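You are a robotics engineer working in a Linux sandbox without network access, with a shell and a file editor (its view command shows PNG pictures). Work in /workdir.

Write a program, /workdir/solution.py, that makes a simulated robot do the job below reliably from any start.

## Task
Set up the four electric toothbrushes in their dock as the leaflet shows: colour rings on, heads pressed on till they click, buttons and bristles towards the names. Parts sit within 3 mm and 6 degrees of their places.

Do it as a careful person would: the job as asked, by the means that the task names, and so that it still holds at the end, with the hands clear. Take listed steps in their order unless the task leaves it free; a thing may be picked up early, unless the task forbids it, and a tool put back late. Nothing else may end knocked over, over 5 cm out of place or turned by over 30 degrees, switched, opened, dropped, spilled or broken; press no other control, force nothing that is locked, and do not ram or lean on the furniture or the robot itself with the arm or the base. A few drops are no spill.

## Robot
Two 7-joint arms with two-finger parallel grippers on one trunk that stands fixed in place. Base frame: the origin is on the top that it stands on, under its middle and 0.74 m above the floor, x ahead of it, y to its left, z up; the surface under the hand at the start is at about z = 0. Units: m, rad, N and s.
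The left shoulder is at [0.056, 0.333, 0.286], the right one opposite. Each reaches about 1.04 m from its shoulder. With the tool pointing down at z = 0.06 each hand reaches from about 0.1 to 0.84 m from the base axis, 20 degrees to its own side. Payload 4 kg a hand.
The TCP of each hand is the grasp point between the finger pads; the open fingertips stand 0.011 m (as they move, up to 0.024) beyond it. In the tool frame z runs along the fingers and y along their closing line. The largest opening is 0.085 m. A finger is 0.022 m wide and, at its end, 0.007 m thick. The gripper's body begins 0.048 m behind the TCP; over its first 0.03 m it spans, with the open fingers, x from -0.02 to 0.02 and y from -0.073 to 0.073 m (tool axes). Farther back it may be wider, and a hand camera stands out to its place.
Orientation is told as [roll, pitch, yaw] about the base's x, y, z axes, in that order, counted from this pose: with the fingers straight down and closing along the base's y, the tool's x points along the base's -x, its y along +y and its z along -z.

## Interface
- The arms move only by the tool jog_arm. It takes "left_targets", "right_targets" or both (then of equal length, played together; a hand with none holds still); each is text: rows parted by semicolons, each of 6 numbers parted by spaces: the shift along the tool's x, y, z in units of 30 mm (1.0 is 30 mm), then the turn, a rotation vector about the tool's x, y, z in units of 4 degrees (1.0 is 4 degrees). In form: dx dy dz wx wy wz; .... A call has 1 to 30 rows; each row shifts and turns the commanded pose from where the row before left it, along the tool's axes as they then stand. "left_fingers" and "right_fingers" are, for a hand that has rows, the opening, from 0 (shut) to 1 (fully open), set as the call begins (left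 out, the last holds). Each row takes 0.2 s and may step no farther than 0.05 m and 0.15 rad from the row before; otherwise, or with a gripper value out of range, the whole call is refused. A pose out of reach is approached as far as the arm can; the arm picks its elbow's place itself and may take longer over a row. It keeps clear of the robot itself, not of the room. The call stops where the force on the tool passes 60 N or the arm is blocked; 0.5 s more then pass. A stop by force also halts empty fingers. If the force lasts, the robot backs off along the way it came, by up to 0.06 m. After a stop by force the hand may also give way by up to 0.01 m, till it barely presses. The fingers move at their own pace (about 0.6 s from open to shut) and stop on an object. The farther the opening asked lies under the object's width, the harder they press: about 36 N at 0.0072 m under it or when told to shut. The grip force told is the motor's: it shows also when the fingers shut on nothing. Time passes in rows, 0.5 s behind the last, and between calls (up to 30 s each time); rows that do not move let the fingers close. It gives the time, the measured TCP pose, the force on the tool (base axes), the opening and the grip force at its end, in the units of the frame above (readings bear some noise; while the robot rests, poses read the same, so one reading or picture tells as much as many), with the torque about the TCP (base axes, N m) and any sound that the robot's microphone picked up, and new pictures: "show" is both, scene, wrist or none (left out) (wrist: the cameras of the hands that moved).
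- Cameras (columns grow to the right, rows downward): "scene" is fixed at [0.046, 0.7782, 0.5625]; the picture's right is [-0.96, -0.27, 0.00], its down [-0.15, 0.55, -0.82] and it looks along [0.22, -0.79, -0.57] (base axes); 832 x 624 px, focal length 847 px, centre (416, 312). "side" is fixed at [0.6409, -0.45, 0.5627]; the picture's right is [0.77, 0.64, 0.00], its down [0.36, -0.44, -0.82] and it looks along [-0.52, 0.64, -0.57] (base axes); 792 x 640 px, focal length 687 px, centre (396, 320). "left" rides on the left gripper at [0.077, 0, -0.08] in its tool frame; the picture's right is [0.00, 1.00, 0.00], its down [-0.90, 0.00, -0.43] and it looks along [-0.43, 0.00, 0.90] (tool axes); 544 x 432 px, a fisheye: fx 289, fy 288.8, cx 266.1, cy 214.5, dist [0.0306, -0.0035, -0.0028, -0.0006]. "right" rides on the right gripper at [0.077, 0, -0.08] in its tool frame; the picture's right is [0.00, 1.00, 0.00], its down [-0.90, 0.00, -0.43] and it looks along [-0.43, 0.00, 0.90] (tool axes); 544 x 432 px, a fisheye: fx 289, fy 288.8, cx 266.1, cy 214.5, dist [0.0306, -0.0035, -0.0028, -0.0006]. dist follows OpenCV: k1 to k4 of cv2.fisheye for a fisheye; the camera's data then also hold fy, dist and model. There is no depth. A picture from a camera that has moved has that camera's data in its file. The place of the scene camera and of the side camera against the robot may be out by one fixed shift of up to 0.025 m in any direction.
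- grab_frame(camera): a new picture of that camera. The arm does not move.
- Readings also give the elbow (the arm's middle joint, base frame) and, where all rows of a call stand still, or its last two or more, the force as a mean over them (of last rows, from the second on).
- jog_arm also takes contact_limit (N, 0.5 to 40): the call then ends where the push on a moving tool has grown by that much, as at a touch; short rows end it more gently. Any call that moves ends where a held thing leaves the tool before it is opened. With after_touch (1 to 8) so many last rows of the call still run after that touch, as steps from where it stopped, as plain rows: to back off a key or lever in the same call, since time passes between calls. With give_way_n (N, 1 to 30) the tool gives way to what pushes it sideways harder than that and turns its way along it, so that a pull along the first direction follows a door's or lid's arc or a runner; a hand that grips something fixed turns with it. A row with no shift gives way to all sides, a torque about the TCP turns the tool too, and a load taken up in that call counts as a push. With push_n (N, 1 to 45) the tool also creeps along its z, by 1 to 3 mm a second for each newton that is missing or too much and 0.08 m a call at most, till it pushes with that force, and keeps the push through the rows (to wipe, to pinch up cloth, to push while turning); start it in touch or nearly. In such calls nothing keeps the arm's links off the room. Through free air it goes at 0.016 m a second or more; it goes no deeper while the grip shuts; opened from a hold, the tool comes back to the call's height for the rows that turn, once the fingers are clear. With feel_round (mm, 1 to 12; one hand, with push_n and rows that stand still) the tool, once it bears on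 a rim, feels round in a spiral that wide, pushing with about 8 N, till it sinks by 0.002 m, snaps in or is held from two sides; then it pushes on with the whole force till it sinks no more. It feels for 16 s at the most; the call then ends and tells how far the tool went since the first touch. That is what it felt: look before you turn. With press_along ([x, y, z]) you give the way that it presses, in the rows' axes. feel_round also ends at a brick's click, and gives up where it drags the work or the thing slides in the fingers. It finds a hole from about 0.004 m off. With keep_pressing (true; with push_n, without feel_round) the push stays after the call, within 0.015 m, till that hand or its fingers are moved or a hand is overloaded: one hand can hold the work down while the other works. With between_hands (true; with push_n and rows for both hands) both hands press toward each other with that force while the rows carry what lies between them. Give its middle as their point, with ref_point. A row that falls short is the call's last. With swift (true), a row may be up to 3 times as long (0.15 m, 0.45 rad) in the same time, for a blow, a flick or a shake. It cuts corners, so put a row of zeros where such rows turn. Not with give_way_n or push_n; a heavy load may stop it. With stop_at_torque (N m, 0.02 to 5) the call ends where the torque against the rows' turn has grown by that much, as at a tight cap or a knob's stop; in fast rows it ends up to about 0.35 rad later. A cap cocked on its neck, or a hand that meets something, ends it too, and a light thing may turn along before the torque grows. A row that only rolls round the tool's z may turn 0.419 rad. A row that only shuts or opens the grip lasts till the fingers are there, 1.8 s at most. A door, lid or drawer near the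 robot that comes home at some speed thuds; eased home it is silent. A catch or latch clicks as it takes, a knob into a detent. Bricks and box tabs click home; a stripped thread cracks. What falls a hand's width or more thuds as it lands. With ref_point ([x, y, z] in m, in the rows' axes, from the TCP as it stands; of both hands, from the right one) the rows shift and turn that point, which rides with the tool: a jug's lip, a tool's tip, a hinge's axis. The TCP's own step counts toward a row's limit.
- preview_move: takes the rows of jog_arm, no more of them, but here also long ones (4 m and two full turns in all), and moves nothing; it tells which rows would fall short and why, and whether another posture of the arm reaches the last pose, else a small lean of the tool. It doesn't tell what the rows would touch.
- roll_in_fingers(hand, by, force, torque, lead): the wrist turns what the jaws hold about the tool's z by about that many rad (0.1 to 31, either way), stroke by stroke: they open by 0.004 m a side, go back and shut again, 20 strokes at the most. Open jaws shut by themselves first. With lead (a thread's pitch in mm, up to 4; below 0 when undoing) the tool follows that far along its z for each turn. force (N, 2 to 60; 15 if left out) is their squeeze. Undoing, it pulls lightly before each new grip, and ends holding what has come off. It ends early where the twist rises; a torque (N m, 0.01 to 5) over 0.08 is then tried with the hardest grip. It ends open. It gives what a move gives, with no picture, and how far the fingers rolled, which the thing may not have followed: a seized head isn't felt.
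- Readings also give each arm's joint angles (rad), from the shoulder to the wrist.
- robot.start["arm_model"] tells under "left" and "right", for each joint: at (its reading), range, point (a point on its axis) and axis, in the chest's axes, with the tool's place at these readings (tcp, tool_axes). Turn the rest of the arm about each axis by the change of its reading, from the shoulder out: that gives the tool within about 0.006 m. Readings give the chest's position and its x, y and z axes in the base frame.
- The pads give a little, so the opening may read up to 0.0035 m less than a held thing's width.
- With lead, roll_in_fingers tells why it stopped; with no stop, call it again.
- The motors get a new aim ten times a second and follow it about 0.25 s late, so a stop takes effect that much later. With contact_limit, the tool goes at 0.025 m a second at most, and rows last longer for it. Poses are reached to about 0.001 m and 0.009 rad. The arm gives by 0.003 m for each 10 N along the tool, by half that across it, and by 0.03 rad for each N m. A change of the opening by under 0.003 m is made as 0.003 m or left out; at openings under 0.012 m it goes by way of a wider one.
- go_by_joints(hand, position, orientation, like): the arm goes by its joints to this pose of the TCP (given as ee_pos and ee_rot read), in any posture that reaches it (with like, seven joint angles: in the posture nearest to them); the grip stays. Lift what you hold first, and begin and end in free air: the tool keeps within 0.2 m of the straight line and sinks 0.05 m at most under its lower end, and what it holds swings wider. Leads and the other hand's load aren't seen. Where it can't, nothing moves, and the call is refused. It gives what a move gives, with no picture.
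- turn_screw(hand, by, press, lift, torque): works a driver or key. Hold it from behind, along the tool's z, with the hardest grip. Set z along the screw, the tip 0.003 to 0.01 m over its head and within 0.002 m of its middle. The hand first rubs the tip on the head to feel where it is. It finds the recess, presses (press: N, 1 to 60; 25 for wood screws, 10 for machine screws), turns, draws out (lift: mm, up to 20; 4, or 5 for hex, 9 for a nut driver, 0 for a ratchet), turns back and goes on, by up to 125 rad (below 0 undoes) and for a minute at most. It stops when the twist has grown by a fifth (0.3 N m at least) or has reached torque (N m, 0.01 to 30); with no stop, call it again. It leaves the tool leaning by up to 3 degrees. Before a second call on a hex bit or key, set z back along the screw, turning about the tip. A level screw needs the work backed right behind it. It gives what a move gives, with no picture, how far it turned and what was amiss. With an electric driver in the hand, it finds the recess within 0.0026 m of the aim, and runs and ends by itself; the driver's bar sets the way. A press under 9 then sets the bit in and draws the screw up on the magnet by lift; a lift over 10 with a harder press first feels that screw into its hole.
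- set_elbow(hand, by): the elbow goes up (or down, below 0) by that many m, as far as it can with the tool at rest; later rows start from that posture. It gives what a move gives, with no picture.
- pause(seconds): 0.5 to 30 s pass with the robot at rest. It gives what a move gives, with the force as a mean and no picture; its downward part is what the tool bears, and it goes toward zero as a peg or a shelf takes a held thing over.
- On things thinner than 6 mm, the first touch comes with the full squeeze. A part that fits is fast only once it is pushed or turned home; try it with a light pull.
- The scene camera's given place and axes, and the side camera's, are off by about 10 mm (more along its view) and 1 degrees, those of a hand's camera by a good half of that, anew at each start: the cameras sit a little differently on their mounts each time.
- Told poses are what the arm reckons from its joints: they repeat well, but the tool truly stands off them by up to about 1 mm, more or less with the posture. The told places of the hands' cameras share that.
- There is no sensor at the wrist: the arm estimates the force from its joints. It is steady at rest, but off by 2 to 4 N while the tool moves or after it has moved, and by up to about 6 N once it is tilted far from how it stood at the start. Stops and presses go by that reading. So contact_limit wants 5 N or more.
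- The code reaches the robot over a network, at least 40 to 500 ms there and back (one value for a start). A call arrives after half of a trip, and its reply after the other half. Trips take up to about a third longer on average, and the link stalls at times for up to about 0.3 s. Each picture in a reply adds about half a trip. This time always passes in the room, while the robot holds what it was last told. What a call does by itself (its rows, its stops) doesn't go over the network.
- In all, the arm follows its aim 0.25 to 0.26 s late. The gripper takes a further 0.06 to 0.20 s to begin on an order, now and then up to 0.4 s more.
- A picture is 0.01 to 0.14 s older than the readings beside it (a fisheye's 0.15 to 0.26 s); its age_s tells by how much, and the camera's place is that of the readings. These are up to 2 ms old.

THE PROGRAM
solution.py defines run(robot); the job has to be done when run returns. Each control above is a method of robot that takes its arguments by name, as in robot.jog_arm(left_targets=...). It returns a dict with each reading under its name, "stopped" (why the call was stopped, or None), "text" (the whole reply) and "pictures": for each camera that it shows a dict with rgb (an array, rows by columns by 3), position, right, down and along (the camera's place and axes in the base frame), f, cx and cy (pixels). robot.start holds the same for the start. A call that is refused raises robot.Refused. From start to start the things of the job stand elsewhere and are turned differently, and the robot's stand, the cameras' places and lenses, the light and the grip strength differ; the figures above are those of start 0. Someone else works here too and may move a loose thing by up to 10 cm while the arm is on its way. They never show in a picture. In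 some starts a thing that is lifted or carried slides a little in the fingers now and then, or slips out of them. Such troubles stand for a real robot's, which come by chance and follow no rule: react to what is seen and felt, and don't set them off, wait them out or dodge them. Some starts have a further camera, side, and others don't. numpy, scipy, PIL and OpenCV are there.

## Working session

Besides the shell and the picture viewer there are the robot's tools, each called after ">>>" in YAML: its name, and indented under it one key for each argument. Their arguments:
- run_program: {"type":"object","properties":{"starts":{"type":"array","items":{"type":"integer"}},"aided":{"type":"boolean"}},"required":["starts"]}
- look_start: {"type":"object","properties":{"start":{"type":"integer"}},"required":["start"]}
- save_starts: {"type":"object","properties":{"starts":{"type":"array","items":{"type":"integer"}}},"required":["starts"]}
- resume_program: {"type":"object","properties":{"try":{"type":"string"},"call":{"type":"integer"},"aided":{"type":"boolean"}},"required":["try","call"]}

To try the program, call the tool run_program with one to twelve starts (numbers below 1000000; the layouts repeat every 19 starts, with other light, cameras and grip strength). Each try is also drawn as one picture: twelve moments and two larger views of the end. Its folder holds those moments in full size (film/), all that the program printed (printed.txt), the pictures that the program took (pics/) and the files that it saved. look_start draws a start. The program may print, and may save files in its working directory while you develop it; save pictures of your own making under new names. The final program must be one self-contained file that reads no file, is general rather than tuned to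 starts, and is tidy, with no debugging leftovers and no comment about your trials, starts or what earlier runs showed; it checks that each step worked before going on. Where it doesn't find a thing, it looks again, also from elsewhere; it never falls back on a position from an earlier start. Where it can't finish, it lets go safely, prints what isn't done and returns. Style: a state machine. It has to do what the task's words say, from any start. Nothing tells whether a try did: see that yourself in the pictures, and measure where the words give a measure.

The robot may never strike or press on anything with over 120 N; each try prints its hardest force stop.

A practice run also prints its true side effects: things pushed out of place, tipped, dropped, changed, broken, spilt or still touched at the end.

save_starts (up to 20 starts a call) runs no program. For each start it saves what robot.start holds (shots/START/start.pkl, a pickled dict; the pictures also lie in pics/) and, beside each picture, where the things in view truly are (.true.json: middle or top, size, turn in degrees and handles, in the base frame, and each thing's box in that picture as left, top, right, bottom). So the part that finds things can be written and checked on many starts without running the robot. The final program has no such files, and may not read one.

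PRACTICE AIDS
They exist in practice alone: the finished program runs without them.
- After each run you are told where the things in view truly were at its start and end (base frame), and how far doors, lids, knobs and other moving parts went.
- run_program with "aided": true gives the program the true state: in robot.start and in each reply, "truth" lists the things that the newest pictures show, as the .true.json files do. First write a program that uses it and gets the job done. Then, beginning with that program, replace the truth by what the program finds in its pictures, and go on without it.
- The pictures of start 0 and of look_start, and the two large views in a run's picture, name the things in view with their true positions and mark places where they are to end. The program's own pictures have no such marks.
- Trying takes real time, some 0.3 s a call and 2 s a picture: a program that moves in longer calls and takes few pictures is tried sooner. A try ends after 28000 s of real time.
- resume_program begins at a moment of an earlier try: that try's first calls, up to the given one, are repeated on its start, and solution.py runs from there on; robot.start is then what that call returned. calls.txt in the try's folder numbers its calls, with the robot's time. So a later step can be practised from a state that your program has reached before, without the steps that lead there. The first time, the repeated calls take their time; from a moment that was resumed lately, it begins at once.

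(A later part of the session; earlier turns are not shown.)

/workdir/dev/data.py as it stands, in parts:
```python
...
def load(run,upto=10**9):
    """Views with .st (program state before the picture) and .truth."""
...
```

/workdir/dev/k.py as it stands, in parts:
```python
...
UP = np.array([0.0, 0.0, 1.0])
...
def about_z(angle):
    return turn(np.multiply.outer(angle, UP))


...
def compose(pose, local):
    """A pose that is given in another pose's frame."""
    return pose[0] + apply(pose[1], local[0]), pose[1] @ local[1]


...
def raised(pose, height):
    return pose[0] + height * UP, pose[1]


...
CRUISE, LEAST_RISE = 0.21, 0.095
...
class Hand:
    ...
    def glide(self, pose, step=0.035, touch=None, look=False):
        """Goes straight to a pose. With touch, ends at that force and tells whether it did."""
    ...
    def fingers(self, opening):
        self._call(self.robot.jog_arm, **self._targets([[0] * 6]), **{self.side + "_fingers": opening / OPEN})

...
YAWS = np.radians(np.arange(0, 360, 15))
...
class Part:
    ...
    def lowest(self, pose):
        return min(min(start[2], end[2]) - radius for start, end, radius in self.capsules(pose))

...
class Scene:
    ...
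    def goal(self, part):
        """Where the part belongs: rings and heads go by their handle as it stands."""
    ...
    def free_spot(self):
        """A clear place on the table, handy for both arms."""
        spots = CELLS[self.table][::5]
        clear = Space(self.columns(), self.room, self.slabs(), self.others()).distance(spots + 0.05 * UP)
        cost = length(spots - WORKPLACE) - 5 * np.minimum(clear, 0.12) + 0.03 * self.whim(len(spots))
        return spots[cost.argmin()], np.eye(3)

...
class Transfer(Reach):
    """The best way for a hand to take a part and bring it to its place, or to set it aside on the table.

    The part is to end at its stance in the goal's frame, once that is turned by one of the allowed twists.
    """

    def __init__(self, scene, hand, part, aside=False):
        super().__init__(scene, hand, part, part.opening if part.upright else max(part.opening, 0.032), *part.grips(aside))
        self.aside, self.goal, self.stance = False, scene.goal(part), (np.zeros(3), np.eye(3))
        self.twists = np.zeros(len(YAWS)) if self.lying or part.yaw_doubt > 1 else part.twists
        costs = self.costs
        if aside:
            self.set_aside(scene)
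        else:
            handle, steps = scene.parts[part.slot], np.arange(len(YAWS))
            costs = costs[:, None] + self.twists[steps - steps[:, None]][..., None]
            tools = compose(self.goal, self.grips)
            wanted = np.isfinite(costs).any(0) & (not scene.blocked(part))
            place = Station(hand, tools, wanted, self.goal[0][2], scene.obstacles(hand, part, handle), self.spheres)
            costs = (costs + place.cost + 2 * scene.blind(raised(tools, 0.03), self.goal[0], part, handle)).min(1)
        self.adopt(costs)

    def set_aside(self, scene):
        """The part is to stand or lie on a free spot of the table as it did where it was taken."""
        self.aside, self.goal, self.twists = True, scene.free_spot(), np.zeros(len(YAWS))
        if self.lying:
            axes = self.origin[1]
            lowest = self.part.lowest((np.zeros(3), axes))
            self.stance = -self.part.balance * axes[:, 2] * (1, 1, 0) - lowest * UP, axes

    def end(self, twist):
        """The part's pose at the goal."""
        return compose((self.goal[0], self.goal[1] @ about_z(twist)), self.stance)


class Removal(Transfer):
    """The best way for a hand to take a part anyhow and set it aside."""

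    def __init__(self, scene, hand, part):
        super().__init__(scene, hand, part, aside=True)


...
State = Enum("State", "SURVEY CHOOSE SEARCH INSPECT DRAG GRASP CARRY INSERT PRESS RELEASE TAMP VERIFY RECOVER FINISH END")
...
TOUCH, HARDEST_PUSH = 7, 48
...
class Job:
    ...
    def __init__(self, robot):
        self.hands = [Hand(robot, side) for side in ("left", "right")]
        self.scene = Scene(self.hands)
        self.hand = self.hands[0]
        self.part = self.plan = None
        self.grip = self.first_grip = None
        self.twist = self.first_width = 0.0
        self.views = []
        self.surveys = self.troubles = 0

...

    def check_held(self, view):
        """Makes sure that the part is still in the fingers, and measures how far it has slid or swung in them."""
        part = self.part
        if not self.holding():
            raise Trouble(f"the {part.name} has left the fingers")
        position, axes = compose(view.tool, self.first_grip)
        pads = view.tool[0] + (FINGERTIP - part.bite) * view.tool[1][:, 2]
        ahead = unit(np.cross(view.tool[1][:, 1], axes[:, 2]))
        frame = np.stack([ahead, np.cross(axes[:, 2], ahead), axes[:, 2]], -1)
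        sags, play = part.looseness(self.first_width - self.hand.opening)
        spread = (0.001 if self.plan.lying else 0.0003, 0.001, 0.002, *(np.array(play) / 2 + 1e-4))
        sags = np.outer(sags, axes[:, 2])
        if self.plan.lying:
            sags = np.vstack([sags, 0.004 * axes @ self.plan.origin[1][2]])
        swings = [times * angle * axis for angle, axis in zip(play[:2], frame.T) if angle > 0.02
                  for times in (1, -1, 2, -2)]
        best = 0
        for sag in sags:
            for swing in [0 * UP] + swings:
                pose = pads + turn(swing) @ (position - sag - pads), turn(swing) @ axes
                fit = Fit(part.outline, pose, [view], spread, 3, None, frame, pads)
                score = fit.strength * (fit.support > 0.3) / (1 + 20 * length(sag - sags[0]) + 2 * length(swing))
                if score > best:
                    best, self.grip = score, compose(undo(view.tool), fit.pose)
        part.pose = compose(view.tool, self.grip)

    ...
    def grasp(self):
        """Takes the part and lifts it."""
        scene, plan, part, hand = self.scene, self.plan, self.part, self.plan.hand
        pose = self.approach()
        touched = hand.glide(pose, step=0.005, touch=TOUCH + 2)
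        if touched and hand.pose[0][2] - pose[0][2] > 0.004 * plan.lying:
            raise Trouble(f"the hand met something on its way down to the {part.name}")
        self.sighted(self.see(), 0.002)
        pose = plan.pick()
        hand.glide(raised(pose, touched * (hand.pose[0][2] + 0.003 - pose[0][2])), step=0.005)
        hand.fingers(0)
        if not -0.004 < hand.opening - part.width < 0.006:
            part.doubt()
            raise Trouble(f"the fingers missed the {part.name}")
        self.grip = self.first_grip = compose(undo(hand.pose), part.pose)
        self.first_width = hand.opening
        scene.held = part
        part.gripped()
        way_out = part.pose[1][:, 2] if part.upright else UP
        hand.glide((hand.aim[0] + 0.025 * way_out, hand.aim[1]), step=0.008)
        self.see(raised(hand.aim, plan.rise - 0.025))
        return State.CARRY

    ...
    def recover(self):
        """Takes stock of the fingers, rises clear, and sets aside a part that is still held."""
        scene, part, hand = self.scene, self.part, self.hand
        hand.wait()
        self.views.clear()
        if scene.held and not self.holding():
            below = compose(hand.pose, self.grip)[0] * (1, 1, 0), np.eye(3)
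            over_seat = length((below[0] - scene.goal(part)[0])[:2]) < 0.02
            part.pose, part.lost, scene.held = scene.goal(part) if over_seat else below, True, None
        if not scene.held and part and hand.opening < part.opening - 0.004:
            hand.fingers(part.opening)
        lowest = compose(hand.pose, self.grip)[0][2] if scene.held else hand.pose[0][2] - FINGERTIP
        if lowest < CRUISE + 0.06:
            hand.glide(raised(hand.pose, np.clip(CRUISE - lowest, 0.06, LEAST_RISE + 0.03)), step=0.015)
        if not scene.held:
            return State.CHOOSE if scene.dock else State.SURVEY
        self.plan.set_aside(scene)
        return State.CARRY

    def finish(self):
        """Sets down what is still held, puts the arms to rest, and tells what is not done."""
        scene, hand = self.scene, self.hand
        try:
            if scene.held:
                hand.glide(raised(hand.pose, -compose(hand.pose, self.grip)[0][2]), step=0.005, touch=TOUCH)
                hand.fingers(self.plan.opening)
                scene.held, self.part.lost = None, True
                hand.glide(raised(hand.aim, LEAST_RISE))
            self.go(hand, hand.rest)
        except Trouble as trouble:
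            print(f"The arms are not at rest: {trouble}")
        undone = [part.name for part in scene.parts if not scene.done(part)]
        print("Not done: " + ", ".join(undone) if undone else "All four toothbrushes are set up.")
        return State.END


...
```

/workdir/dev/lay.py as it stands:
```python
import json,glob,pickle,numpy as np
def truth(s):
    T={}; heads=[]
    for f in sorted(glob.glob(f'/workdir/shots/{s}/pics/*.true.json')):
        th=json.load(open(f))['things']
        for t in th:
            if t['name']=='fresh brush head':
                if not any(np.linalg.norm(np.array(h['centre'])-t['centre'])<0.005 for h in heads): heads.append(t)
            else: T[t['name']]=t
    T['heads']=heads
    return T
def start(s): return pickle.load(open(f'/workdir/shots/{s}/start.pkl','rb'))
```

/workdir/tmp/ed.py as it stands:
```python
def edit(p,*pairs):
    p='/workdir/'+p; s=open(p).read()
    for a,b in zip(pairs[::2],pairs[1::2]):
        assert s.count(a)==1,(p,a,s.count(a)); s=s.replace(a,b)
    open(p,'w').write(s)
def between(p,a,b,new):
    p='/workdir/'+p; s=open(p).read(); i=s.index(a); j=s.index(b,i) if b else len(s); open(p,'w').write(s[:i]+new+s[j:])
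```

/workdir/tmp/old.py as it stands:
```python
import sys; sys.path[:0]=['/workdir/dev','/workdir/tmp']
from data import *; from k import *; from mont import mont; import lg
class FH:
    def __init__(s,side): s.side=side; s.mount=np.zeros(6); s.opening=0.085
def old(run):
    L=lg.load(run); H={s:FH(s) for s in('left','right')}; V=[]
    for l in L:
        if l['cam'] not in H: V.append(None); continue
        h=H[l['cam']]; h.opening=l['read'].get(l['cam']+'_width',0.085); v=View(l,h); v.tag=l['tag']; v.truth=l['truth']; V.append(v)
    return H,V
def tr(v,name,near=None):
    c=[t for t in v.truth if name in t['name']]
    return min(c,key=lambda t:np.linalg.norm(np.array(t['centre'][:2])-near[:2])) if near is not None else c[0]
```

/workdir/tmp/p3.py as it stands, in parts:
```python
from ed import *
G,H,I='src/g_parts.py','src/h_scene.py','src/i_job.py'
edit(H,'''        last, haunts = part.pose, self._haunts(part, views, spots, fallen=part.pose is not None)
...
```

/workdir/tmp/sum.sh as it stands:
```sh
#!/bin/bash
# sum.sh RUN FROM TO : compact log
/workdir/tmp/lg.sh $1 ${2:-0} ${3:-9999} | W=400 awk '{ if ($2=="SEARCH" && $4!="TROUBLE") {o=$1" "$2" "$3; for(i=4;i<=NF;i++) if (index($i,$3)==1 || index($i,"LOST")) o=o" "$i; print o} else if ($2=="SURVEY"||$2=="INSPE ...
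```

>>> resume_program:
  try: "017_start65"
  call: 271
  aided: true

```text
start 65: the program ran to its end; ended at 1018 s after 131 calls; force stops 0; side effects: none; picture: runs/019_start65/film.png
truly, at the start (base frame, m): toothbrush dock middle [0.291, -0.187, 0.017], turned 28.0 degrees; black toothbrush handle middle [0.04, -0.111, 0.085], turned -4.0 degrees; red brush ring middle [0.466, -0.577, 0.004], turned 125.0 degrees; white toothbrush handle middle [0.246, -0.042, 0.085], turned -98.0 degrees; purple brush ring middle [0.544, -0.46, 0.004], turned 135.0 degrees; pink toothbrush handle middle [0.116, -0.257, 0.085], turned -44.0 degrees; yellow brush ring middle [0.597, -0.529, 0.004], turned 76.0 degrees; green toothbrush handle middle [0.104, -0.051, 0.085], turned -77.0 degrees; blue brush ring middle [0.403, -0.594, 0.004], turned 172.0 degrees; fresh brush head middle [0.506, -0.214, 0.05], turned -51.0 degrees; fresh brush head middle [0.531, -0.245, 0.05], turned -51.0 degrees; fresh brush head middle [0.556, -0.276, 0.05], turned -51.0 degrees; fresh brush head middle [0.582, -0.307, 0.05], turned -51.0 degrees; leaflet middle [0.547, 0.003, 0.133], turned -47.0 degrees; brush head holder middle [0.545, -0.259, 0.014], turned -51.0 degrees
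truly, at the end (base frame, m): toothbrush dock middle [0.291, -0.184, 0.017], turned 26.0 degrees; black toothbrush handle middle [0.207, -0.216, 0.105], turned 27.0 degrees; red brush ring middle [0.376, -0.465, 0.004], turned 99.0 degrees; white toothbrush handle middle [0.282, -0.275, 0.011], turned 126.0 degrees; purple brush ring middle [0.383, -0.288, 0.004], turned -71.0 degrees; pink toothbrush handle middle [0.314, -0.163, 0.105], turned -32.0 degrees; yellow brush ring middle [0.553, -0.476, 0.004], turned 77.0 degrees; green toothbrush handle middle [0.368, -0.137, 0.105], turned -51.0 degrees; blue brush ring middle [0.403, -0.594, 0.004], turned 172.0 degrees; fresh brush head middle [0.258, -0.191, 0.037], turned 37.0 degrees; fresh brush head middle [0.39, -0.208, 0.018], turned -93.0 degrees; fresh brush head middle [0.504, -0.135, 0.007], turned -153.0 degrees; fresh brush head middle [0.121, -0.109, 0.007], turned -7.0 degrees
truly, parts that move: ninth socket switch turns from -7 (shut) to 7 (open) degrees: -7 at the start, -7 to -7 on the way, -7 at the end
 be put down as it is held
#99 Trouble in CARRY: the head of the pink brush cannot be put down as it is held
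#100 Trouble in CARRY: the head of the pink brush cannot be put down as it is held
#101 Trouble in CARRY: the head of the pink brush cannot be put down as it is held
#102 Trouble in CARRY: the head of the pink brush cannot be put down as it is held
#103 Trouble in CARRY: the head of the pink brush cannot be put down as it is held
#104 Trouble in CARRY: the head of the pink brush cannot be put down as it is held
#105 Trouble in CARRY: the head of the pink brush cannot be put down as it is held
#106 Trouble in CARRY: the head of the pink brush cannot be put down as it is held
#107 Trouble in CARRY: the head of the pink brush cannot be put down as it is held
#108 Trouble in CARRY: the head of the pink brush cannot be put down as it is held
#109 Trouble in CARRY: the head of the pink brush cannot be put down as it is held
#110 Trouble in CARRY: the head of the pink brush cannot be put down as it is held
#111 Trouble in CARRY: the head of the pink brush cannot be put down as it is held
#112 Trouble in CARRY: the head of the pink brush cannot be put down as it is held
#113 Trouble in CARRY: the head of the pink brush cannot be put down as it is held
#114 Trouble in CARRY: the head of the pink brush cannot be put down as it is held
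#115 Trouble in CARRY: the head of the pink brush cannot be put down as it is held
#116 Trouble in CARRY: the head of the pink brush cannot be put down as it is held
#117 Trouble in CARRY: the head of the pink brush cannot be put down as it is held
#118 Trouble in CARRY: the head of the pink brush cannot be put down as it is held
#119 Trouble in CARRY: the head of the pink brush cannot be put down as it is held
#120 Trouble in CARRY: the head of the pink brush cannot be put down as it is held
#121 Trouble in CARRY: the head of the pink brush cannot be put down as it is held
#122 Trouble in CARRY: the head of the pink brush cannot be put down as it is held
#123 Trouble in CARRY: the head of the pink brush cannot be put down as it is held
#124 Trouble in CARRY: the head of the pink brush cannot be put down as it is held
#125 Trouble in CARRY: the head of the pink brush cannot be put down as it is held
Not done: black handle, white handle, pink handle, green handle, red ring, purple ring, yellow ring, blue ring, head of the black brush, head of the white brush, head of the pink brush, head of the green brush
584s cpu 300 calls 131
```

```bash
cd /workdir; cut -c1-260 runs/019_start65/log.txt | head -60; cat tmp/lg.sh; sed -n 1,95p dev/data.py | grep -n "^def \|^class "
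```

```text
#0-24 SURVEY - Ha0(-0,-2,-2,-25°,tilt9/9) Ha1(0,-1,2,-6°,tilt91/91) Ha2(1,-1,0,59°) Ha3(1,-1,0,-1°) Ri0(1,-1,-0) Ri1(1,-0,-0,tilt180/0) Ri2(1,-1,-0) Ri3(1,1,-0) He0(2,-2,0,5°,tilt73/71) He1(0,-1,-0,-51°,tilt90/87) He2(-2,4,3,80°,tilt93/93) He3(-4,7,3,2°,tilt93
#24-24 CHOOSE Ha0  [0s cpu0.0]
#24-26 INSPECT Ha0 Ha0(-0,-2,-2,-1°,tilt9/9)d1.6 Ha1(0,-1,2,-6°,tilt91/91)dinf Ha2(1,-1,0,-0°)d1.6 Ha3(1,-1,0,-1°)d1.2 [23s cpu1.8]
#26-26 CHOOSE Ha0 left cost 1.7 pitch 20 rise 0.19 aside False [2s cpu2.3]
   #32 measure Ha0 True (-1,0,-2,-1°,tilt9/9) d1.6
   #34 measure Ha0 True (-1,-0,-2,-1°,tilt9/9) d1.6
   #37 measure Ha0 True (-1,0,-2,-1°,tilt9/9) d1.0
   #41 held (-1,0,-2,-1°,tilt9/9) grip [-29.6   0.4 124.1]
#26-41 GRASP Ha0  [27s cpu0.7]
#41-42 CARRY Ha0  [3s cpu0.1]
   #43 held (-1,2,-0,-1°) grip [-33.4   0.5 121.1]
   #45 held (-1,1,-2,-1°,tilt2/2) grip [-29.2   0.7 124.3]
#42-47 INSERT Ha0 gap -1.1 F [ 1.  -1.8  0.4] [13s cpu0.4]
#47-50 RELEASE Ha0 (-1,-0,-0,-1°) [5s cpu0.2]
#50-50 CHOOSE He2 left cost 3.8 pitch 27L rise 0.17 aside True [0s cpu0.3]
   #55 measure He2 True (1,0,6,109°,tilt93/90) d0.0
   #57 measure He2 True (-0,2,-3,92°,tilt93/94) d0.0
   #60 measure He2 True (-1,0,3,-177°,tilt93/93) d0.0
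   #64 held (-2,1,4,-179°,tilt93/90) grip [-17.4   0.1  14.6]
#50-64 GRASP He2  [29s cpu5.7]
#64-64 CARRY He2 TROUBLE the head of the pink brush cannot be put down as it is held
#64-66 RECOVER He2  [5s cpu0.0]
#66-66 CARRY He2 TROUBLE the head of the pink brush cannot be put down as it is held
#66-68 RECOVER He2  [4s cpu0.0]
#68-68 CARRY He2 TROUBLE the head of the pink brush cannot be put down as it is held
#68-69 RECOVER He2  [2s cpu0.0]
#69-69 CARRY He2 TROUBLE the head of the pink brush cannot be put down as it is held
#69-70 RECOVER He2  [2s cpu0.0]
#70-70 CARRY He2 TROUBLE the head of the pink brush cannot be put down as it is held
#70-71 RECOVER He2  [2s cpu0.0]
#71-71 CARRY He2 TROUBLE the head of the pink brush cannot be put down as it is held
#71-72 RECOVER He2  [2s cpu0.0]
#72-72 CARRY He2 TROUBLE the head of the pink brush cannot be put down as it is held
#72-73 RECOVER He2  [2s cpu0.0]
#73-73 CARRY He2 TROUBLE the head of the pink brush cannot be put down as it is held
#73-74 RECOVER He2  [2s cpu0.0]
#74-74 CARRY He2 TROUBLE the head of the pink brush cannot be put down as it is held
#74-75 RECOVER He2  [2s cpu0.0]
#75-75 CARRY He2 TROUBLE the head of the pink brush cannot be put down as it is held
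#75-76 RECOVER He2  [2s cpu0.0]
#76-76 CARRY He2 TROUBLE the head of the pink brush cannot be put down as it is held
#76-77 RECOVER He2  [2s cpu0.0]
#77-77 CARRY He2 TROUBLE the head of the pink brush cannot be put down as it is held
#77-78 RECOVER He2  [2s cpu0.0]
#78-78 CARRY He2 TROUBLE the head of the pink brush cannot be put down as it is held
#78-79 RECOVER He2  [2s cpu0.0]
#79-79 CARRY He2 TROUBLE the head of the pink brush cannot be put down as it is held
#79-80 RECOVER He2  [2s cpu0.0]
#80-80 CARRY He2 TROUBLE the head of the pink brush cannot be put down as it is held
#80-81 RECOVER He2  [2s cpu0.0]
#81-81 CARRY He2 TROUBLE the head of the pink brush cannot be put down as it is held
#81-82 RECOVER He2  [2s cpu0.0]
#82-82 CARRY He2 TROUBLE the head of the pink brush cannot be put down as it is held
#82-83 RECOVER He2  [2s cpu0.0]
#83-83 CARRY He2 TROUBLE the head of the pink brush cannot be put down as it is held
#83-84 RECOVER He2  [2s cpu0.0]
#84-84 CARRY He2 TROUBLE the head of the pink brush cannot be put down as it is held
#84-85 RECOVER He2  [2s cpu0.0]
#85-85 CARRY He2 TROUBLE the head of the pink brush cannot be put down as it is held
#85-86 RECOVER He2  [2s cpu0.0]
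#!/bin/bash
# lg.sh RUN FROM TO [v]
awk -v a=$2 -v b=$3 '{match($0,/#[0-9]+/); n=substr($0,RSTART+1,RLENGTH-1)+0; if(n>=a&&n<=b)print}' /workdir/runs/$1/log.txt | if [ -z "$4" ]; then grep -v "^   #"; else cat; fi | sed 's/ \[[0-9]*s cpu[0-9.]*\]//' | cut -c1-${W:-150}
4:class FakeRobot:
6:def entries(run):
19:def withrgb(o):
21:def views(run,upto=10**9):
32:def layout(run): return int(run.split('start')[1])%19
34:def pose_of(t,foot=0.0): return np.array([*t['centre'][:2],foot]),k.about_z(np.radians(t['yaw']))
35:def overlay(view,edges_list=(),box=None,z=3,pts=()):
47:def robot_space(v):
52:def err(p,p0,sym=360):
56:def snaps(run):
63:def load(run,upto=10**9):
76:def scene_at(H,v):
82:def true_pose(v,name):
86:def recal(H,S):
89:def survey_views(run):
```

```bash
cd /workdir/tmp; cat > p4.py <<'E'
from ed import *
G,H,I='src/g_parts.py','src/h_scene.py','src/i_job.py'
between(H,'    def set_aside(self, scene):','class Removal','''    def set_aside(self, scene):
        self.aside, self.goal, self.twists = True, scene.free_spot(), np.zeros(len(YAWS))

    def end(self, twist):
        """The part's pose at the goal; one that is set aside stands or lies there as it did where it was taken."""
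        pose = self.goal[0], self.goal[1] @ about_z(twist)
        if not (self.aside and self.lying):
            return pose
        axes = self.origin[1]
        foot = -self.part.balance * axes[:, 2] * (1, 1, 0) - self.part.lowest((np.zeros(3), axes)) * UP
        return compose(pose, (foot, axes))


''')
edit(H,'''    """The best way for a hand to take a part and bring it to its place, or to set it aside on the table.

    The part is to end at its stance in the goal's frame, once that is turned by one of the allowed twists.
    """''','''    """The best way for a hand to take a part and bring it to its goal, turned by one of the allowed twists."""''',
'''        self.aside, self.goal, self.stance = False, scene.goal(part), (np.zeros(3), np.eye(3))''','''        self.aside, self.goal = False, scene.goal(part)''')
edit(I,'''        self.first_width = hand.opening
        scene.held = part
''','''        self.first_width, self.put_offs = hand.opening, 0
        scene.held, plan.origin = part, part.pose
''','''        self.surveys = self.troubles = 0''','''        self.surveys = self.troubles = self.put_offs = 0''',
'''        if not scene.held:
            return State.CHOOSE if scene.dock else State.SURVEY
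        self.plan.set_aside(scene)
        return State.CARRY
''','''        if scene.held and self.put_offs < 4:
            self.put_offs += 1
            self.plan.set_aside(scene)
            return State.CARRY
        self.put_down()
        return State.CHOOSE if scene.dock else State.SURVEY
''','''            if scene.held:
                hand.glide(raised(hand.pose, -compose(hand.pose, self.grip)[0][2]), step=0.005, touch=TOUCH)
                hand.fingers(self.plan.opening)
                scene.held, self.part.lost = None, True
                hand.glide(raised(hand.aim, LEAST_RISE))
''','''            self.put_down()
''','''    def check_held(self, view):''','''    def put_down(self):
        """Lowers what is held, if anything, till it touches, and lets it go there."""
        hand, part = self.hand, self.scene.held
        if part:
            hand.glide(raised(hand.pose, -0.005 - part.lowest(compose(hand.pose, self.grip))), step=0.005, touch=TOUCH)
            hand.fingers(self.plan.opening)
            part.pose, part.lost, self.scene.held = compose(hand.pose, self.grip), True, None
            hand.glide(raised(hand.aim, LEAST_RISE))

    def check_held(self, view):''')
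E
python p4.py; cd ..; cat src/*.py > dev/k.py; python -c "import sys; sys.path[:0]=['dev']; import k"
```

```text
(no output)
```

>>> resume_program:
  try: "017_start65"
  call: 271
  aided: true

```text
start 65: the program ran to its end; ended at 4350 s after 1092 calls; force stops 1, the hardest at 61 N; side effects: none; picture: runs/020_start65/film.png
truly, at the start (base frame, m): toothbrush dock middle [0.291, -0.187, 0.017], turned 28.0 degrees; black toothbrush handle middle [0.04, -0.111, 0.085], turned -4.0 degrees; red brush ring middle [0.466, -0.577, 0.004], turned 125.0 degrees; white toothbrush handle middle [0.246, -0.042, 0.085], turned -98.0 degrees; purple brush ring middle [0.544, -0.46, 0.004], turned 135.0 degrees; pink toothbrush handle middle [0.116, -0.257, 0.085], turned -44.0 degrees; yellow brush ring middle [0.597, -0.529, 0.004], turned 76.0 degrees; green toothbrush handle middle [0.104, -0.051, 0.085], turned -77.0 degrees; blue brush ring middle [0.403, -0.594, 0.004], turned 172.0 degrees; fresh brush head middle [0.506, -0.214, 0.05], turned -51.0 degrees; fresh brush head middle [0.531, -0.245, 0.05], turned -51.0 degrees; fresh brush head middle [0.556, -0.276, 0.05], turned -51.0 degrees; fresh brush head middle [0.582, -0.307, 0.05], turned -51.0 degrees; leaflet middle [0.547, 0.003, 0.133], turned -47.0 degrees; brush head holder middle [0.545, -0.259, 0.014], turned -51.0 degrees
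truly, at the end (base frame, m): toothbrush dock middle [0.291, -0.187, 0.017], turned 28.0 degrees; black toothbrush handle middle [0.209, -0.223, 0.105], turned 28.0 degrees; red brush ring middle [0.209, -0.223, 0.164], turned -158.0 degrees; white toothbrush handle middle [0.261, -0.194, 0.105], turned 29.0 degrees; purple brush ring middle [0.261, -0.194, 0.164], turned -79.0 degrees; pink toothbrush handle middle [0.315, -0.167, 0.105], turned 29.0 degrees; yellow brush ring middle [0.315, -0.167, 0.164], turned 31.0 degrees; green toothbrush handle middle [0.367, -0.138, 0.105], turned 41.0 degrees; blue brush ring middle [0.367, -0.138, 0.164], turned -140.0 degrees; fresh brush head middle [0.262, -0.196, 0.206], turned 28.0 degrees; fresh brush head middle [0.265, 0.006, 0.007], turned -40.0 degrees; fresh brush head middle [0.365, -0.139, 0.206], turned -67.0 degrees; fresh brush head middle [0.12, -0.109, 0.007], turned -7.0 degrees
truly, parts that move: ninth socket switch turns from -7 (shut) to 7 (open) degrees: -7 at the start, -7 to -7 on the way, -7 at the end; tenth socket switch turns from -7 (shut) to 7 (open) degrees: 7 at the start, 7 to 7 on the way, 7 at the end
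e in DRAG: the head of the green brush is not where it was
#601 Trouble in DRAG: the head of the black brush was not felt
#684 Trouble in GRASP: the hand met something on its way down to the blue ring
#693 Trouble in GRASP: the hand met something on its way down to the blue ring
#702 Trouble in GRASP: the hand met something on its way down to the blue ring
#711 Trouble in GRASP: the hand met something on its way down to the blue ring
#720 Trouble in GRASP: the hand met something on its way down to the blue ring
#729 Trouble in GRASP: the hand met something on its way down to the blue ring
#738 Trouble in GRASP: the hand met something on its way down to the blue ring
#745 Trouble in GRASP: the blue ring is not plain to see
#806 Trouble in DRAG: the head of the pink brush was not felt
#837 Trouble in INSERT: stopped in row 2 (left hand): the force on the tool passed its limit at 61 N (the readings are from after the stop); the commanded pose is now the measured one
#899 Trouble in INSERT: the head of the pink brush does not go in
#953 Trouble in GRASP: the hand met something on its way down to the green handle
#962 Trouble in GRASP: the hand met something on its way down to the green handle
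#971 Trouble in GRASP: the hand met something on its way down to the green handle
#980 Trouble in GRASP: the hand met something on its way down to the green handle
#989 Trouble in GRASP: the hand met something on its way down to the green handle
#998 Trouble in GRASP: the hand met something on its way down to the green handle
#1007 Trouble in GRASP: the hand met something on its way down to the green handle
#1016 Trouble in GRASP: the hand met something on its way down to the green handle
#1025 Trouble in GRASP: the hand met something on its way down to the green handle
#1034 Trouble in GRASP: the hand met something on its way down to the green handle
#1043 Trouble in GRASP: the hand met something on its way down to the green handle
#1052 Trouble in GRASP: the hand met something on its way down to the green handle
#1061 Trouble in GRASP: the hand met something on its way down to the green handle
#1070 Trouble in GRASP: the hand met something on its way down to the green handle
#1079 Trouble in GRASP: the hand met something on its way down to the green handle
#1088 Trouble in GRASP: the hand met something on its way down to the green handle
Not done: green handle, blue ring, head of the black brush, head of the pink brush, head of the green brush
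4391s cpu 1455 calls 1092
```

```bash
cd /workdir; W=170 tmp/sum.sh 020_start65 50 960 | cut -c1-330
```

```text
#52-52 He1 left c4.5 p29L ASIDE; gap -8.5; REL (-11,-6,10,88°,tilt85/98)
#76-79 SEARCH He1
#79-79 Ha1 left c4.2 p0L ; #79-86 DRAG Ha1 TROUBLE the white handle was not felt
#89-92 SEARCH Ha1 Ha1(-7,-5,2,-5°,tilt91/90)
#92-92 Ha1 right c8.8 p35L ; gap -4.0; REL (1,-3,-0,76°)
#117-121 INSPECT Ha0; #121-123 INSPECT Ha1; #123-123 Ha1 left c2.2 p0 ; gap 0.2; REL (0,1,-1,-1°)
#147-152 INSPECT Ha1; #152-152 Ha2 right c1.5 p0 ; gap 0.9; REL (0,-0,-1,-0°)
#173-176 INSPECT Ha2; #176-176 Ha3 right c0.7 p0 ; gap 1.3; REL (1,-2,-1,-0°)
#197-200 INSPECT Ha3; #200-200 Ri0 right c1.8 p30 ; gap 0.8; REL (-1,-1,-1)
#221-221 Ri1 right c1.2 p15 ; #234-268 INSERT Ri1 TROUBLE the purple ring does not go in
gap -0.5; REL (1,-2,0,tilt180/0)
#279-282 SEARCH Ri1 Ri1(0,-2,0,tilt180/0)
#282-282 Ri1 right c1.1 p15 ; gap 1.6; REL (-1,-1,-1,tilt180/0)
#331-331 Ri2 right c0.5 p0 ; gap 1.3; REL (1,0,-1)
#352-352 Ri3 right c0.3 p0 ; gap 0.8; REL (0,-0,-1)
#373-373 He0 right c5.3 p5L ; gap 14.9; REL (0,-1,0,-1°)
#395-399 SEARCH He0 He0(-4,-3,-3,7°)
#399-399 He0 left c1.8 p12 ; #399-410 GRASP He0 TROUBLE something is not where it was
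#412-420 SEARCH He0 He0(8,-3,-13,-29°,tilt
#420-420 He0 right c2.6 p8 ; #420-423 GRASP He0 TROUBLE something is not where it was
#424-427 SEARCH He0 He0(-4,-4,-3,-4°,tilt2
#427-427 He0 left c2.6 p10 ; gap -1.1; PRESS False; REL (58,-110,203,26°,tilt93/0)
#465-465 He1 left c4.7 p23L ; gap 14.4; REL (-2,-0,-1,157°,tilt8/0)
#486-493 SEARCH He0 He0(1,-0,3,8°,tilt93/89)
#493-496 SEARCH He1
#496-496 He1 left c0.9 p25 ; gap 9.4; PRESS True; REL (-2,1,-1,0°)
#533-533 He3 right c5.5 p48L ; gap 15.6; REL (2,-4,0,-0°,tilt3/0)
#557-560 SEARCH He3
#560-560 He3 right c0.3 p11 ; #560-565 GRASP He3 TROUBLE something is not where it was
#566-581 SEARCH He3
#581-581 He3 right c9.3 p60L ; #581-588 DRAG He3 TROUBLE the head of the green brush is not where it was
#591-591 He0 left c4.5 p15L ; #591-601 DRAG He0 TROUBLE the head of the black brush was not felt
#604-632 SEARCH He0 He0(0,-1,2,-2°,til
#632-632 He0 right c4.4 p30L ; #632-643 DRAG He0 stroke [56.6 56.6  0. ]
#643-665 SEARCH He0 Ha3LOST Ri3LOST He0(-130,443,-1,-130°,tilt90/89)
#665-667 SEARCH Ha3 Ha3(-1,-1,-1,2°) Ri3LOST
#667-669 SEARCH Ri3 Ri3(-0,-1,-1)
#669-675 SEARCH He3
#675-677 INSPECT Ha3; #677-677 Ri3 right c1.6 p10 ; #677-684 GRASP Ri3 TROUBLE the hand met something on its way down to the blue ring
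#686-686 Ri3 right c1.7 p9 ; #686-693 GRASP Ri3 TROUBLE the hand met something on its way down to the blue ring
#695-695 Ri3 right c1.7 p9 ; #695-702 GRASP Ri3 TROUBLE the hand met something on its way down to the blue ring
#704-704 Ri3 right c2.1 p7 ; #704-711 GRASP Ri3 TROUBLE the hand met something on its way down to the blue ring
#713-713 Ri3 right c1.4 p7 ; #713-720 GRASP Ri3 TROUBLE the hand met something on its way down to the blue ring
#722-722 Ri3 right c1.8 p7 ; #722-729 GRASP Ri3 TROUBLE the hand met something on its way down to the blue ring
#731-731 Ri3 right c2.2 p8 ; #731-738 GRASP Ri3 TROUBLE the hand met something on its way down to the blue ring
#740-740 Ri3 right c1.7 p8 ; #740-745 GRASP Ri3 TROUBLE the blue ring is not plain to see
#747-771 SEARCH Ri3 Ha3LOST Ri3LOST
#771-796 SURVEY Ri3; #796-796 He2 left c5.0 p15L ; #796-806 DRAG He2 TROUBLE the head of the pink brush was not felt
#809-814 SEARCH He2
#814-818 SEARCH He3
#818-818 He2 left c4.2 p34L ; #832-837 INSERT He2 TROUBLE stopped in row 2 (left hand): the force on the tool passed its
gap 0.5; REL (0,-2,6,-93°,tilt90/88)
#848-851 SEARCH He2
#851-851 He2 left c3.4 p34L ; #865-899 INSERT He2 TROUBLE the head of the pink brush does not go in
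gap 1.2; REL (-1,0,6,-92°,tilt90/88)
#912-942 SEARCH Ri3 Ri3(1,-1,0)
#942-944 SEARCH He2
#944-946 INSPECT Ha3; #946-946 Ha3 right c1.6 p0 ; #946-953 GRASP Ha3 TROUBLE the hand met something on its way down to the green handle
#955-955 Ha3 right c2.0 p0 ; #955-962 GRASP Ha3 TROUBLE the hand met something on its way down to the green handle
```

```bash
cd /workdir; cat tmp/v3.py; tmp/lg.sh 020_start65 79 92 v; cd tmp; python v3.py 020_start65 82 88 "white tooth"; ./lg.sh 020_start65 591 602 v;  python v3.py 020_start65 597 602 head
```

```text
"""per-call readings with the truth of chosen things: v3.py RUN FROM TO name..."""
from old import *
run,a,b=sys.argv[1],int(sys.argv[2]),int(sys.argv[3]); names=sys.argv[4:]
for n,name,kw,o in entries(run):
    if not a<=n<=b or not isinstance(o,dict) or 'left_ee_pos' not in o: continue
    s=kw.get('hand') or ('left' if 'left_targets' in kw else 'right'); p=np.array(o[s+'_ee_pos'])
    t=''
    if o.get('pictures'):
        for x in o.get('truth') or []:
            if any(m in x['name'] for m in names) and length(np.array(x['centre'][:2])-p[:2])<0.06: t+=f" | {x['name'][:3]} {np.round(np.array(x['centre'])*1000).astype(int).tolist()} t{x['tilt']} y{x['yaw']:.0f}"
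    heard=[l for l in o['text'].splitlines() if l.startswith('heard')]
    f=o.get(s+'_mean force',o[s+'_force'])
    print(n,name[:3],s[0],np.round(p*1000,1).tolist(),'F',np.round(f).astype(int).tolist(),f"w{o[s+'_width']*1000:.1f}",'STOP' if o['stopped'] else '',*heard,t)
#79-79 CHOOSE Ha1 left cost 4.2 pitch 0L rise 0.20 aside None
   #82 measure Ha1 True (-0,-1,1,-6°,tilt91/91) dinf
   #84 measure Ha1 True (-0,-0,2,-6°,tilt91/91) dinf
#79-86 DRAG Ha1 TROUBLE the white handle was not felt
#86-89 RECOVER Ha1 
#89-89 CHOOSE Ha1 
#89-92 SEARCH Ha1 Ha0(-1,0,-0,0°) Ha1(-7,-5,2,-5°,tilt91/90) Ha2(-0,1,0,0°) Ha3(-0,1,0,-1°) Ri0(0,-1,-0) Ri1(1,-1,-0,tilt180/0) Ri2(1,-1,-0) Ri3(-0,0,
#92-92 CHOOSE Ha1 right cost 8.8 pitch 35L rise 0.20 aside False
#92-107 GRASP Ha1 
82 jog l [268.7, -284.3, 245.4] F [1, 0, -1] w0.0   | whi [282, -275, 11] t91 y126
84 jog l [268.0, -283.5, 69.1] F [3, -2, 0] w0.0   | whi [282, -275, 11] t91 y126
85 jog l [268.1, -283.6, 70.3] F [2, -2, 0] w0.0  
86 jog l [268.7, -283.6, 48.1] F [2, 1, 5] w0.0  
87 jog l [268.7, -283.6, 48.1] F [2, 1, 5] w0.0  
88 jog l [268.7, -283.3, 48.3] F [3, -1, -1] w42.0  
#591-591 CHOOSE He0 left cost 4.5 pitch 15L rise 0.20 aside None
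   #597 measure He0 True (0,0,2,12°,tilt93/90) d0.0
   #599 measure He0 True (0,0,3,7°,tilt93/90) d0.0
#591-601 DRAG He0 TROUBLE the head of the black brush was not felt
#601-604 RECOVER He0 
597 jog l [155.3, -112.9, 244.1] F [1, -1, 0] w0.0   | fre [150, -113, 7] t93 y2 | fre [121, -109, 7] t90 y-7
599 jog l [154.1, -112.1, 58.8] F [1, 0, -2] w0.0   | fre [150, -113, 7] t93 y2 | fre [121, -109, 7] t90 y-7
600 jog l [154.3, -113.2, 59.3] F [2, -1, 0] w0.0  
601 jog l [154.9, -113.2, 35.9] F [2, -2, 4] w0.0  
602 jog l [154.9, -113.2, 35.9] F [2, -2, 3] w0.0  
```

```bash
cd /workdir/tmp; W=130 ./lg.sh 020_start65 373 465 v | grep -v CHOOSE | sed -E 's/Ha0\(.*Ri3\([^)]*\)//' ; python v3.py 020_start65 388 448 head | cut -c1-130
```

```text
   #376 measure He0 True (2,-2,0,8°,tilt73/74) d0.0
   #378 measure He0 True (1,-1,2,12°,tilt73/73) d0.0
   #381 measure He0 True (1,-1,0,12°,tilt73/73) d0.0
   #385 held (1,-3,0,5°,tilt74/73) grip [12.9  0.5 26.9]
#373-385 GRASP He0 
#385-387 CARRY He0 
   #388 held (0,-1,1,-2°) grip [10.6  0.4 25.9]
   #390 held (0,-2,0,-2°) grip [10.7  0.7 26.1]
#387-392 INSERT He0 gap 14.9 F [ 0.2 -3.4 10.9]
#392-395 RELEASE He0 (0,-1,0,-1°)
#395-399 SEARCH He0 Ha0(-0,-1,-1,1°) Ha1(0,-1,-1,-0°) Ha2(0,0,-1,1°) Ha3(1,-0,-1,0°) Ri0(-1,-0,-1) Ri1(-1,-1,-1,tilt180/0) Ri2(0,0
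   #405 measure He0 True (-6,-2,-3,-11°) d0.0
   #407 measure He0 True (-10,1,-2,-11°) d0.0
#399-410 GRASP He0 TROUBLE something is not where it was
#410-412 RECOVER He0 
#412-420 SEARCH He0 Ha0(-0,-1,-1,1°) Ha1(0,-1,-1,-0°) Ha2(0,0,-1,1°) Ha3(1,-0,-1,0°) Ri0(-1,-0,-1) Ri1(-1,-1,-1,tilt180/0) Ri2(0,0
#420-423 GRASP He0 TROUBLE something is not where it was
#423-424 RECOVER He0 
#424-427 SEARCH He0 Ha0(-0,-1,-1,1°) Ha1(0,-1,-1,-0°) Ha2(0,0,-1,1°) Ha3(1,-0,-1,0°) Ri0(-1,-0,-1) Ri1(-1,-1,-1,tilt180/0) Ri2(0,0
   #433 measure He0 True (-5,-6,-3,-22°,tilt2/4) d0.0
   #435 measure He0 True (-5,-5,-3,-21°,tilt2/4) d0.0
   #438 measure He0 True (-5,-6,-3,-23°,tilt2/5) d0.0
   #442 held (-4,-4,-3,-3°,tilt8/3) grip [-16.6  -3.7  82.4]
#427-442 GRASP He0 
#442-443 CARRY He0 
   #444 held (0,-1,-3,-1°,tilt5/8) grip [-24.3   2.2  79.5]
   #446 held (2,-5,-3,-3°,tilt3/6) grip [-17.2   2.   82.8]
#443-448 INSERT He0 gap -1.1 F [ 2.4 -1.2  1.4]
#448-462 PRESS He0 home False
#462-465 RELEASE He0 (58,-110,203,26°,tilt93/0)
#465-477 GRASP He1 
388 jog r [221.3, -236.0, 284.4] F [-1, -2, 1] w14.1   | fre [206, -224, 302] t1 y-47
390 jog r [221.5, -234.0, 221.3] F [-1, -4, 4] w14.1   | fre [206, -222, 239] t1 y-46
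391 jog r [222.1, -234.0, 217.5] F [-1, -3, 5] w14.1  
392 jog r [222.0, -234.8, 202.5] F [0, -3, 11] w14.1  
393 jog r [222.0, -234.9, 202.5] F [0, -3, 5] w31.5  
394 jog r [222.1, -234.9, 220.8] F [2, -4, 3] w31.5  
395 jog r [222.0, -234.4, 295.8] F [1, -2, 3] w31.5   | fre [207, -223, 220] t1 y-46
396 go_ r [187.3, -225.6, 276.5] F [-1, -2, 3] w31.5  
397 go_ r [219.7, -217.1, 276.2] F [-2, -3, 1] w31.5  
398 jog r [219.7, -217.1, 276.2] F [-2, -3, 1] w84.7  
399 jog r [219.7, -217.1, 276.2] F [-2, -3, 1] w84.7   | fre [207, -223, 220] t1 y-46
400 go_ r [385.4, -167.3, 615.0] F [-2, -2, 2] w84.7  
401 go_ r [198.7, -285.2, 978.5] F [-2, -2, 0] w84.7  
402 go_ l [383.7, -17.2, 727.3] F [2, 0, 3] w42.4  
403 go_ l [202.1, -221.3, 358.2] F [1, -1, -1] w42.4  
404 jog l [202.5, -221.3, 358.3] F [1, -1, -1] w26.4  
405 jog l [202.5, -221.3, 358.3] F [1, -1, -1] w26.4   | fre [207, -223, 220] t1 y-46
407 jog l [201.9, -222.1, 299.8] F [2, -3, 0] w26.4   | fre [207, -223, 220] t1 y-46
408 jog l [198.1, -215.2, 299.9] F [1, -1, 0] w26.4  
409 jog l [198.0, -216.0, 264.4] F [3, 0, -1] w26.4  
410 jog l [198.0, -215.9, 264.6] F [3, 0, -1] w26.4   | fre [206, -222, 220] t3 y-46
411 jog l [198.0, -215.9, 264.6] F [3, 0, -1] w26.4  
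412 jog l [198.3, -216.4, 325.2] F [2, -1, 0] w26.4  
413 go_ l [187.8, -215.1, 276.3] F [4, 0, 0] w26.4  
414 jog l [187.9, -215.2, 276.5] F [4, 0, 0] w84.7  
415 jog l [187.9, -215.2, 276.4] F [4, 0, 0] w84.7   | fre [206, -222, 220] t3 y-46
416 go_ l [406.8, -33.1, 694.0] F [2, 0, 3] w84.7  
417 go_ l [198.3, 285.8, 978.1] F [3, 0, 2] w84.7  
418 go_ r [561.0, -286.2, 674.3] F [-2, -3, 2] w84.7  
419 go_ r [593.5, -404.6, 249.7] F [0, -1, 2] w84.7  
420 jog r [593.7, -404.2, 250.2] F [0, -1, 2] w84.7  
421 go_ r [221.7, -227.2, 348.2] F [-1, -2, 2] w84.7  
422 jog r [222.2, -227.2, 348.1] F [-1, -2, 2] w25.6  
423 jog r [222.2, -227.2, 348.1] F [-1, -2, 2] w25.6   | fre [206, -222, 220] t3 y-46
424 jog r [222.2, -227.2, 348.1] F [-1, -2, 2] w25.6  
425 go_ r [224.7, -215.4, 276.1] F [-2, -3, 2] w25.6  
426 jog r [224.7, -215.5, 276.3] F [-2, -3, 3] w85.1  
427 jog r [224.8, -215.5, 276.3] F [-2, -3, 3] w85.1   | fre [206, -223, 220] t2 y-46
428 go_ r [384.5, -162.0, 616.1] F [-1, -2, 0] w85.1  
429 go_ r [198.0, -285.7, 978.8] F [0, -2, 1] w85.1  
430 go_ l [382.8, -20.7, 723.1] F [1, -1, 1] w84.7  
431 go_ l [202.6, -225.8, 357.1] F [0, -1, 1] w84.7  
432 jog l [202.9, -225.4, 357.6] F [1, 0, 1] w26.4  
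433 jog l [203.0, -225.4, 357.6] F [1, 0, 1] w26.4   | fre [206, -223, 220] t2 y-46
435 jog l [204.6, -228.7, 301.0] F [1, -2, 0] w26.4   | fre [206, -223, 220] t2 y-46
436 jog l [204.5, -227.6, 299.8] F [2, -2, -1] w26.4  
437 jog l [205.2, -228.1, 264.1] F [1, -1, 1] w26.4  
438 jog l [205.2, -228.1, 264.5] F [1, -1, 1] w26.4   | fre [206, -223, 220] t2 y-46
439 jog l [207.3, -229.9, 264.2] F [1, -1, 0] w26.4  
440 jog l [207.3, -230.4, 264.5] F [1, -1, 0] w13.1  
441 jog l [207.4, -232.1, 289.4] F [3, 0, 0] w13.1  
442 jog l [207.0, -231.9, 359.5] F [1, -3, 0] w13.1   | fre [205, -228, 316] t8 y-67
443 go_ l [206.1, -220.0, 346.3] F [2, -2, 2] w13.1  
444 jog l [206.2, -220.0, 346.2] F [2, -2, 2] w13.1   | fre [205, -222, 303] t5 y31
446 jog l [203.8, -216.0, 284.1] F [3, -1, 0] w13.1   | fre [208, -221, 241] t3 y29
447 jog l [203.1, -217.0, 281.1] F [2, 0, 2] w13.1  
448 jog l [203.5, -217.7, 250.6] F [2, -1, 1] w13.1 STOP 
```

```bash
cd /workdir/tmp; cat ../runs/01[3-6]*/log.txt | grep -A1 "INSERT He. gap" | grep -v "^--" | paste - - | awk '{for(i=1;i<=NF;i++){if($i=="gap")g=$(i+1); if($i=="home")h=$(i+1)}; printf "%s%s ",g,(h=="True"?"":"!"); h=""}' | tr ' ' '\n' | sort -n | tr '\n' ' '; echo; cat x3.py; sed -n 56,88p ../dev/data.py
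```

```text
-5.4! 0.1! 3.8 3.9! 4.0 5.2 5.2 5.6 5.9 6.1 7.0 7.1 7.4 7.7 7.7! 8.5 9.7 9.9 10.5 10.7 10.8 10.9 11.1 11.1 11.2 11.3 11.4 11.4 11.7 11.7 11.7 11.8 11.9 12.1 12.1 12.3 12.4 12.5 12.5 12.6 12.6 12.6 12.6! 12.7 12.7 12.7 12.7! 12.8 12.8 12.9! 13.1 13.1! 13.3 13.3! 13.4 13.8 13.9 14.0! 14.3! 
"""overlay of measured parts: x3.py RUN:part:n ..."""
from old import *
ims=[]; cache={}
for arg in sys.argv[1:]:
    run,i,n=arg.split(':'); i,n=int(i),int(n)
    if run not in cache: cache={run:load(run)}
    H,V=cache[run]
    for v in V:
        if v.n==n:
            sc=scene_at(H,v); p=sc.parts[i]; f=sc.fit(p,[v],0.004); print(v.n,f.count,f.shown,(f.change*1000).round(1))
            c=v.project(p.middle).clip(30,400).astype(int); w=int(np.clip((0.02 if 4<=i<8 else 0.09)*289/length(v.place-p.middle),20,110)); box=(max(c[0]-w,0),max(c[1]-w,0),c[0]+w,c[1]+w)
            z=max(2,round(150/w)); im=np.vstack([overlay(v,[],box,z),overlay(v,f.edges,box,z)]); cv2.putText(im,str(v.n),(5,15),0,0.5,(0,255,255),1); ims.append(cv2.resize(im,(260,520)))
mont(ims,6,'/workdir/tmp/a.png')
def snaps(run):
    out={}
    with open(f'/workdir/runs/{run}/snap.pkl','rb') as f:
        while True:
            try: n,st=pickle.load(f); out[n]=st
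            except Exception: break
    return out
def load(run,upto=10**9):
    """Views with .st (program state before the picture) and .truth."""
    H,V=views(run,upto); S=snaps(run); V=[v for v in V if v.n in S]
    for v in V:
        v.st=S[v.n]; v.truth=v.reply.get('truth'); v.arms=k.Space()
        for l in v.robot: v.arms.add_capsule(*l)
        v.screen(k.Space(v.arms,k.camera_mast()))
    for s,h in H.items():
        m=V[-1].st['mount'][s]
        if isinstance(m,tuple): h.mount=m
    if not isinstance(m,tuple): recal(H,[v for v in V if v.st['state']=='SURVEY'][:12])
    for v in V: v.screen(k.Space(v.arms,k.camera_mast()))
    return H,V
def scene_at(H,v):
    sc=k.Scene(list(H.values())); st=v.st; sc.dock,sc.holder=st['dock'],st['holder']
    for p,d in zip(sc.parts,st['parts']): p.__dict__.update({a:(b.copy() if isinstance(b,np.ndarray) else b) for a,b in d.items() if a not in('probes','lying_probes','telltale','views')})
    if st['held'] is not None:
        sc.held=sc.parts[st['held']]; sc.held.pose=k.compose(v.tool,st['grip'])
    return sc
def true_pose(v,name):
    for t in v.truth:
        if t['name']==name: return pose_of(t,t['foot_top_z'][0])

def recal(H,S):
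    for h in H.values(): h.mount=np.zeros(3),np.eye(3); k.sight_fingers([v for v in S if v.hand is h])
    return k.find_dock(S,None,True)
```

```bash
cd /workdir/tmp; export OPENBLAS_NUM_THREADS=1; sed -i 's/(0.02 if 4<=i<8 else 0.09)/(0.02 if 4<=i<8 else 0.09 if i<4 or not p.upright else 0.035)/' x3.py; sed -n 21,31p ../dev/data.py; python x3.py 020_start65:8:395 020_start65:8:405 020_start65:8:407 020_start65:8:433 020_start65:8:435 020_start65:8:438 && echo done
```

```text
def views(run,upto=10**9):
    E=entries(run); r=FakeRobot(); r.start=withrgb(E[0][3]); H={s:k.Hand(r,s) for s in('left','right')}; V=[]
    for n,name,kw,o in E[1:]:
        if n>upto: break
        if not isinstance(o,dict) or 'left_ee_pos' not in o: continue
        o=withrgb(o)
        for h in H.values(): h.note(o)
        for s,h in H.items():
            if s in o['pictures']:
                v=h.view; v.n=n; v.reply=o; v.robot=[l for g in H.values() for l in g.chain.links(g.joints)[:4 if g is h else 6]]; V.append(v)
    return H,V[ WARN:0@4.445] global loadsave.cpp:275 findDecoder imread_(''): can't open/read file: check file path/integrity
Traceback (most recent call last):
  File "/workdir/tmp/x3.py", line 6, in <module>
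    if run not in cache: cache={run:load(run)}
                                    ~~~~^^^^^
  File "/workdir/dev/data.py", line 65, in load
    H,V=views(run,upto); S=snaps(run); V=[v for v in V if v.n in S]
        ~~~~~^^^^^^^^^^
  File "/workdir/dev/data.py", line 26, in views
    o=withrgb(o)
  File "/workdir/dev/data.py", line 20, in withrgb
    o=dict(o); o['pictures']={c:dict(p,rgb=cv2.imread(p['file'])[:,:,::-1].copy()) for c,p in o.get('pictures',{}).items() if c in('left','right')}; return o
                                           ~~~~~~~~~~~~~~~~~~~~~^^^^^^^^^^
TypeError: 'NoneType' object is not subscriptable
```

```bash
cd /workdir/tmp; sed -n 1,20p ../dev/data.py; python - <<'E'
import pickle,os
f=open('/workdir/runs/020_start65/tap.pkl','rb'); n=0; miss=[]
while True:
    try: e=pickle.load(f)
    except EOFError: break
    if isinstance(e[3],dict):
        for c,p in e[3].get('pictures',{}).items():
            if not os.path.exists(p.get('file','') or ''): miss.append((e[0],p.get('file')))
print(len(miss),miss[:3],miss[-2:])
E
ls ../runs/020_start65/pics | sed -n '1p;2p;$p'; ls ../runs/020_start65/pics | wc -l; df -h /workdir | tail -1
```

```text
import pickle,glob,os,sys,cv2,numpy as np
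import k
from lay import truth as shot_truth
class FakeRobot:
    class Refused(Exception): pass
def entries(run):
    out=[]
    with open(f'/workdir/runs/{run}/tap.pkl','rb') as f:
        while True:
            try: out.append(pickle.load(f))
            except Exception: break
    files=sorted(glob.glob(f'/workdir/runs/{run}/pics/*.png')); by={}
    for f in files: by.setdefault(os.path.basename(f)[4:-4],[]).append(f)
    for n,name,kw,o in out:
        if isinstance(o,dict):
            for c,p in o.get('pictures',{}).items():
                p['file']=by[c].pop(0) if by.get(c) else None
    return out
def withrgb(o):
    o=dict(o); o['pictures']={c:dict(p,rgb=cv2.imread(p['file'])[:,:,::-1].copy()) for c,p in o.get('pictures',{}).items() if c in('left','right')}; return o
317 [(0, None), (6, None), (7, None)] [(1084, None), (1086, None)]
1000_right.json
1000_right.png
998_right.png
634
/dev/vda        252G  4.9G   77G   6% /
```

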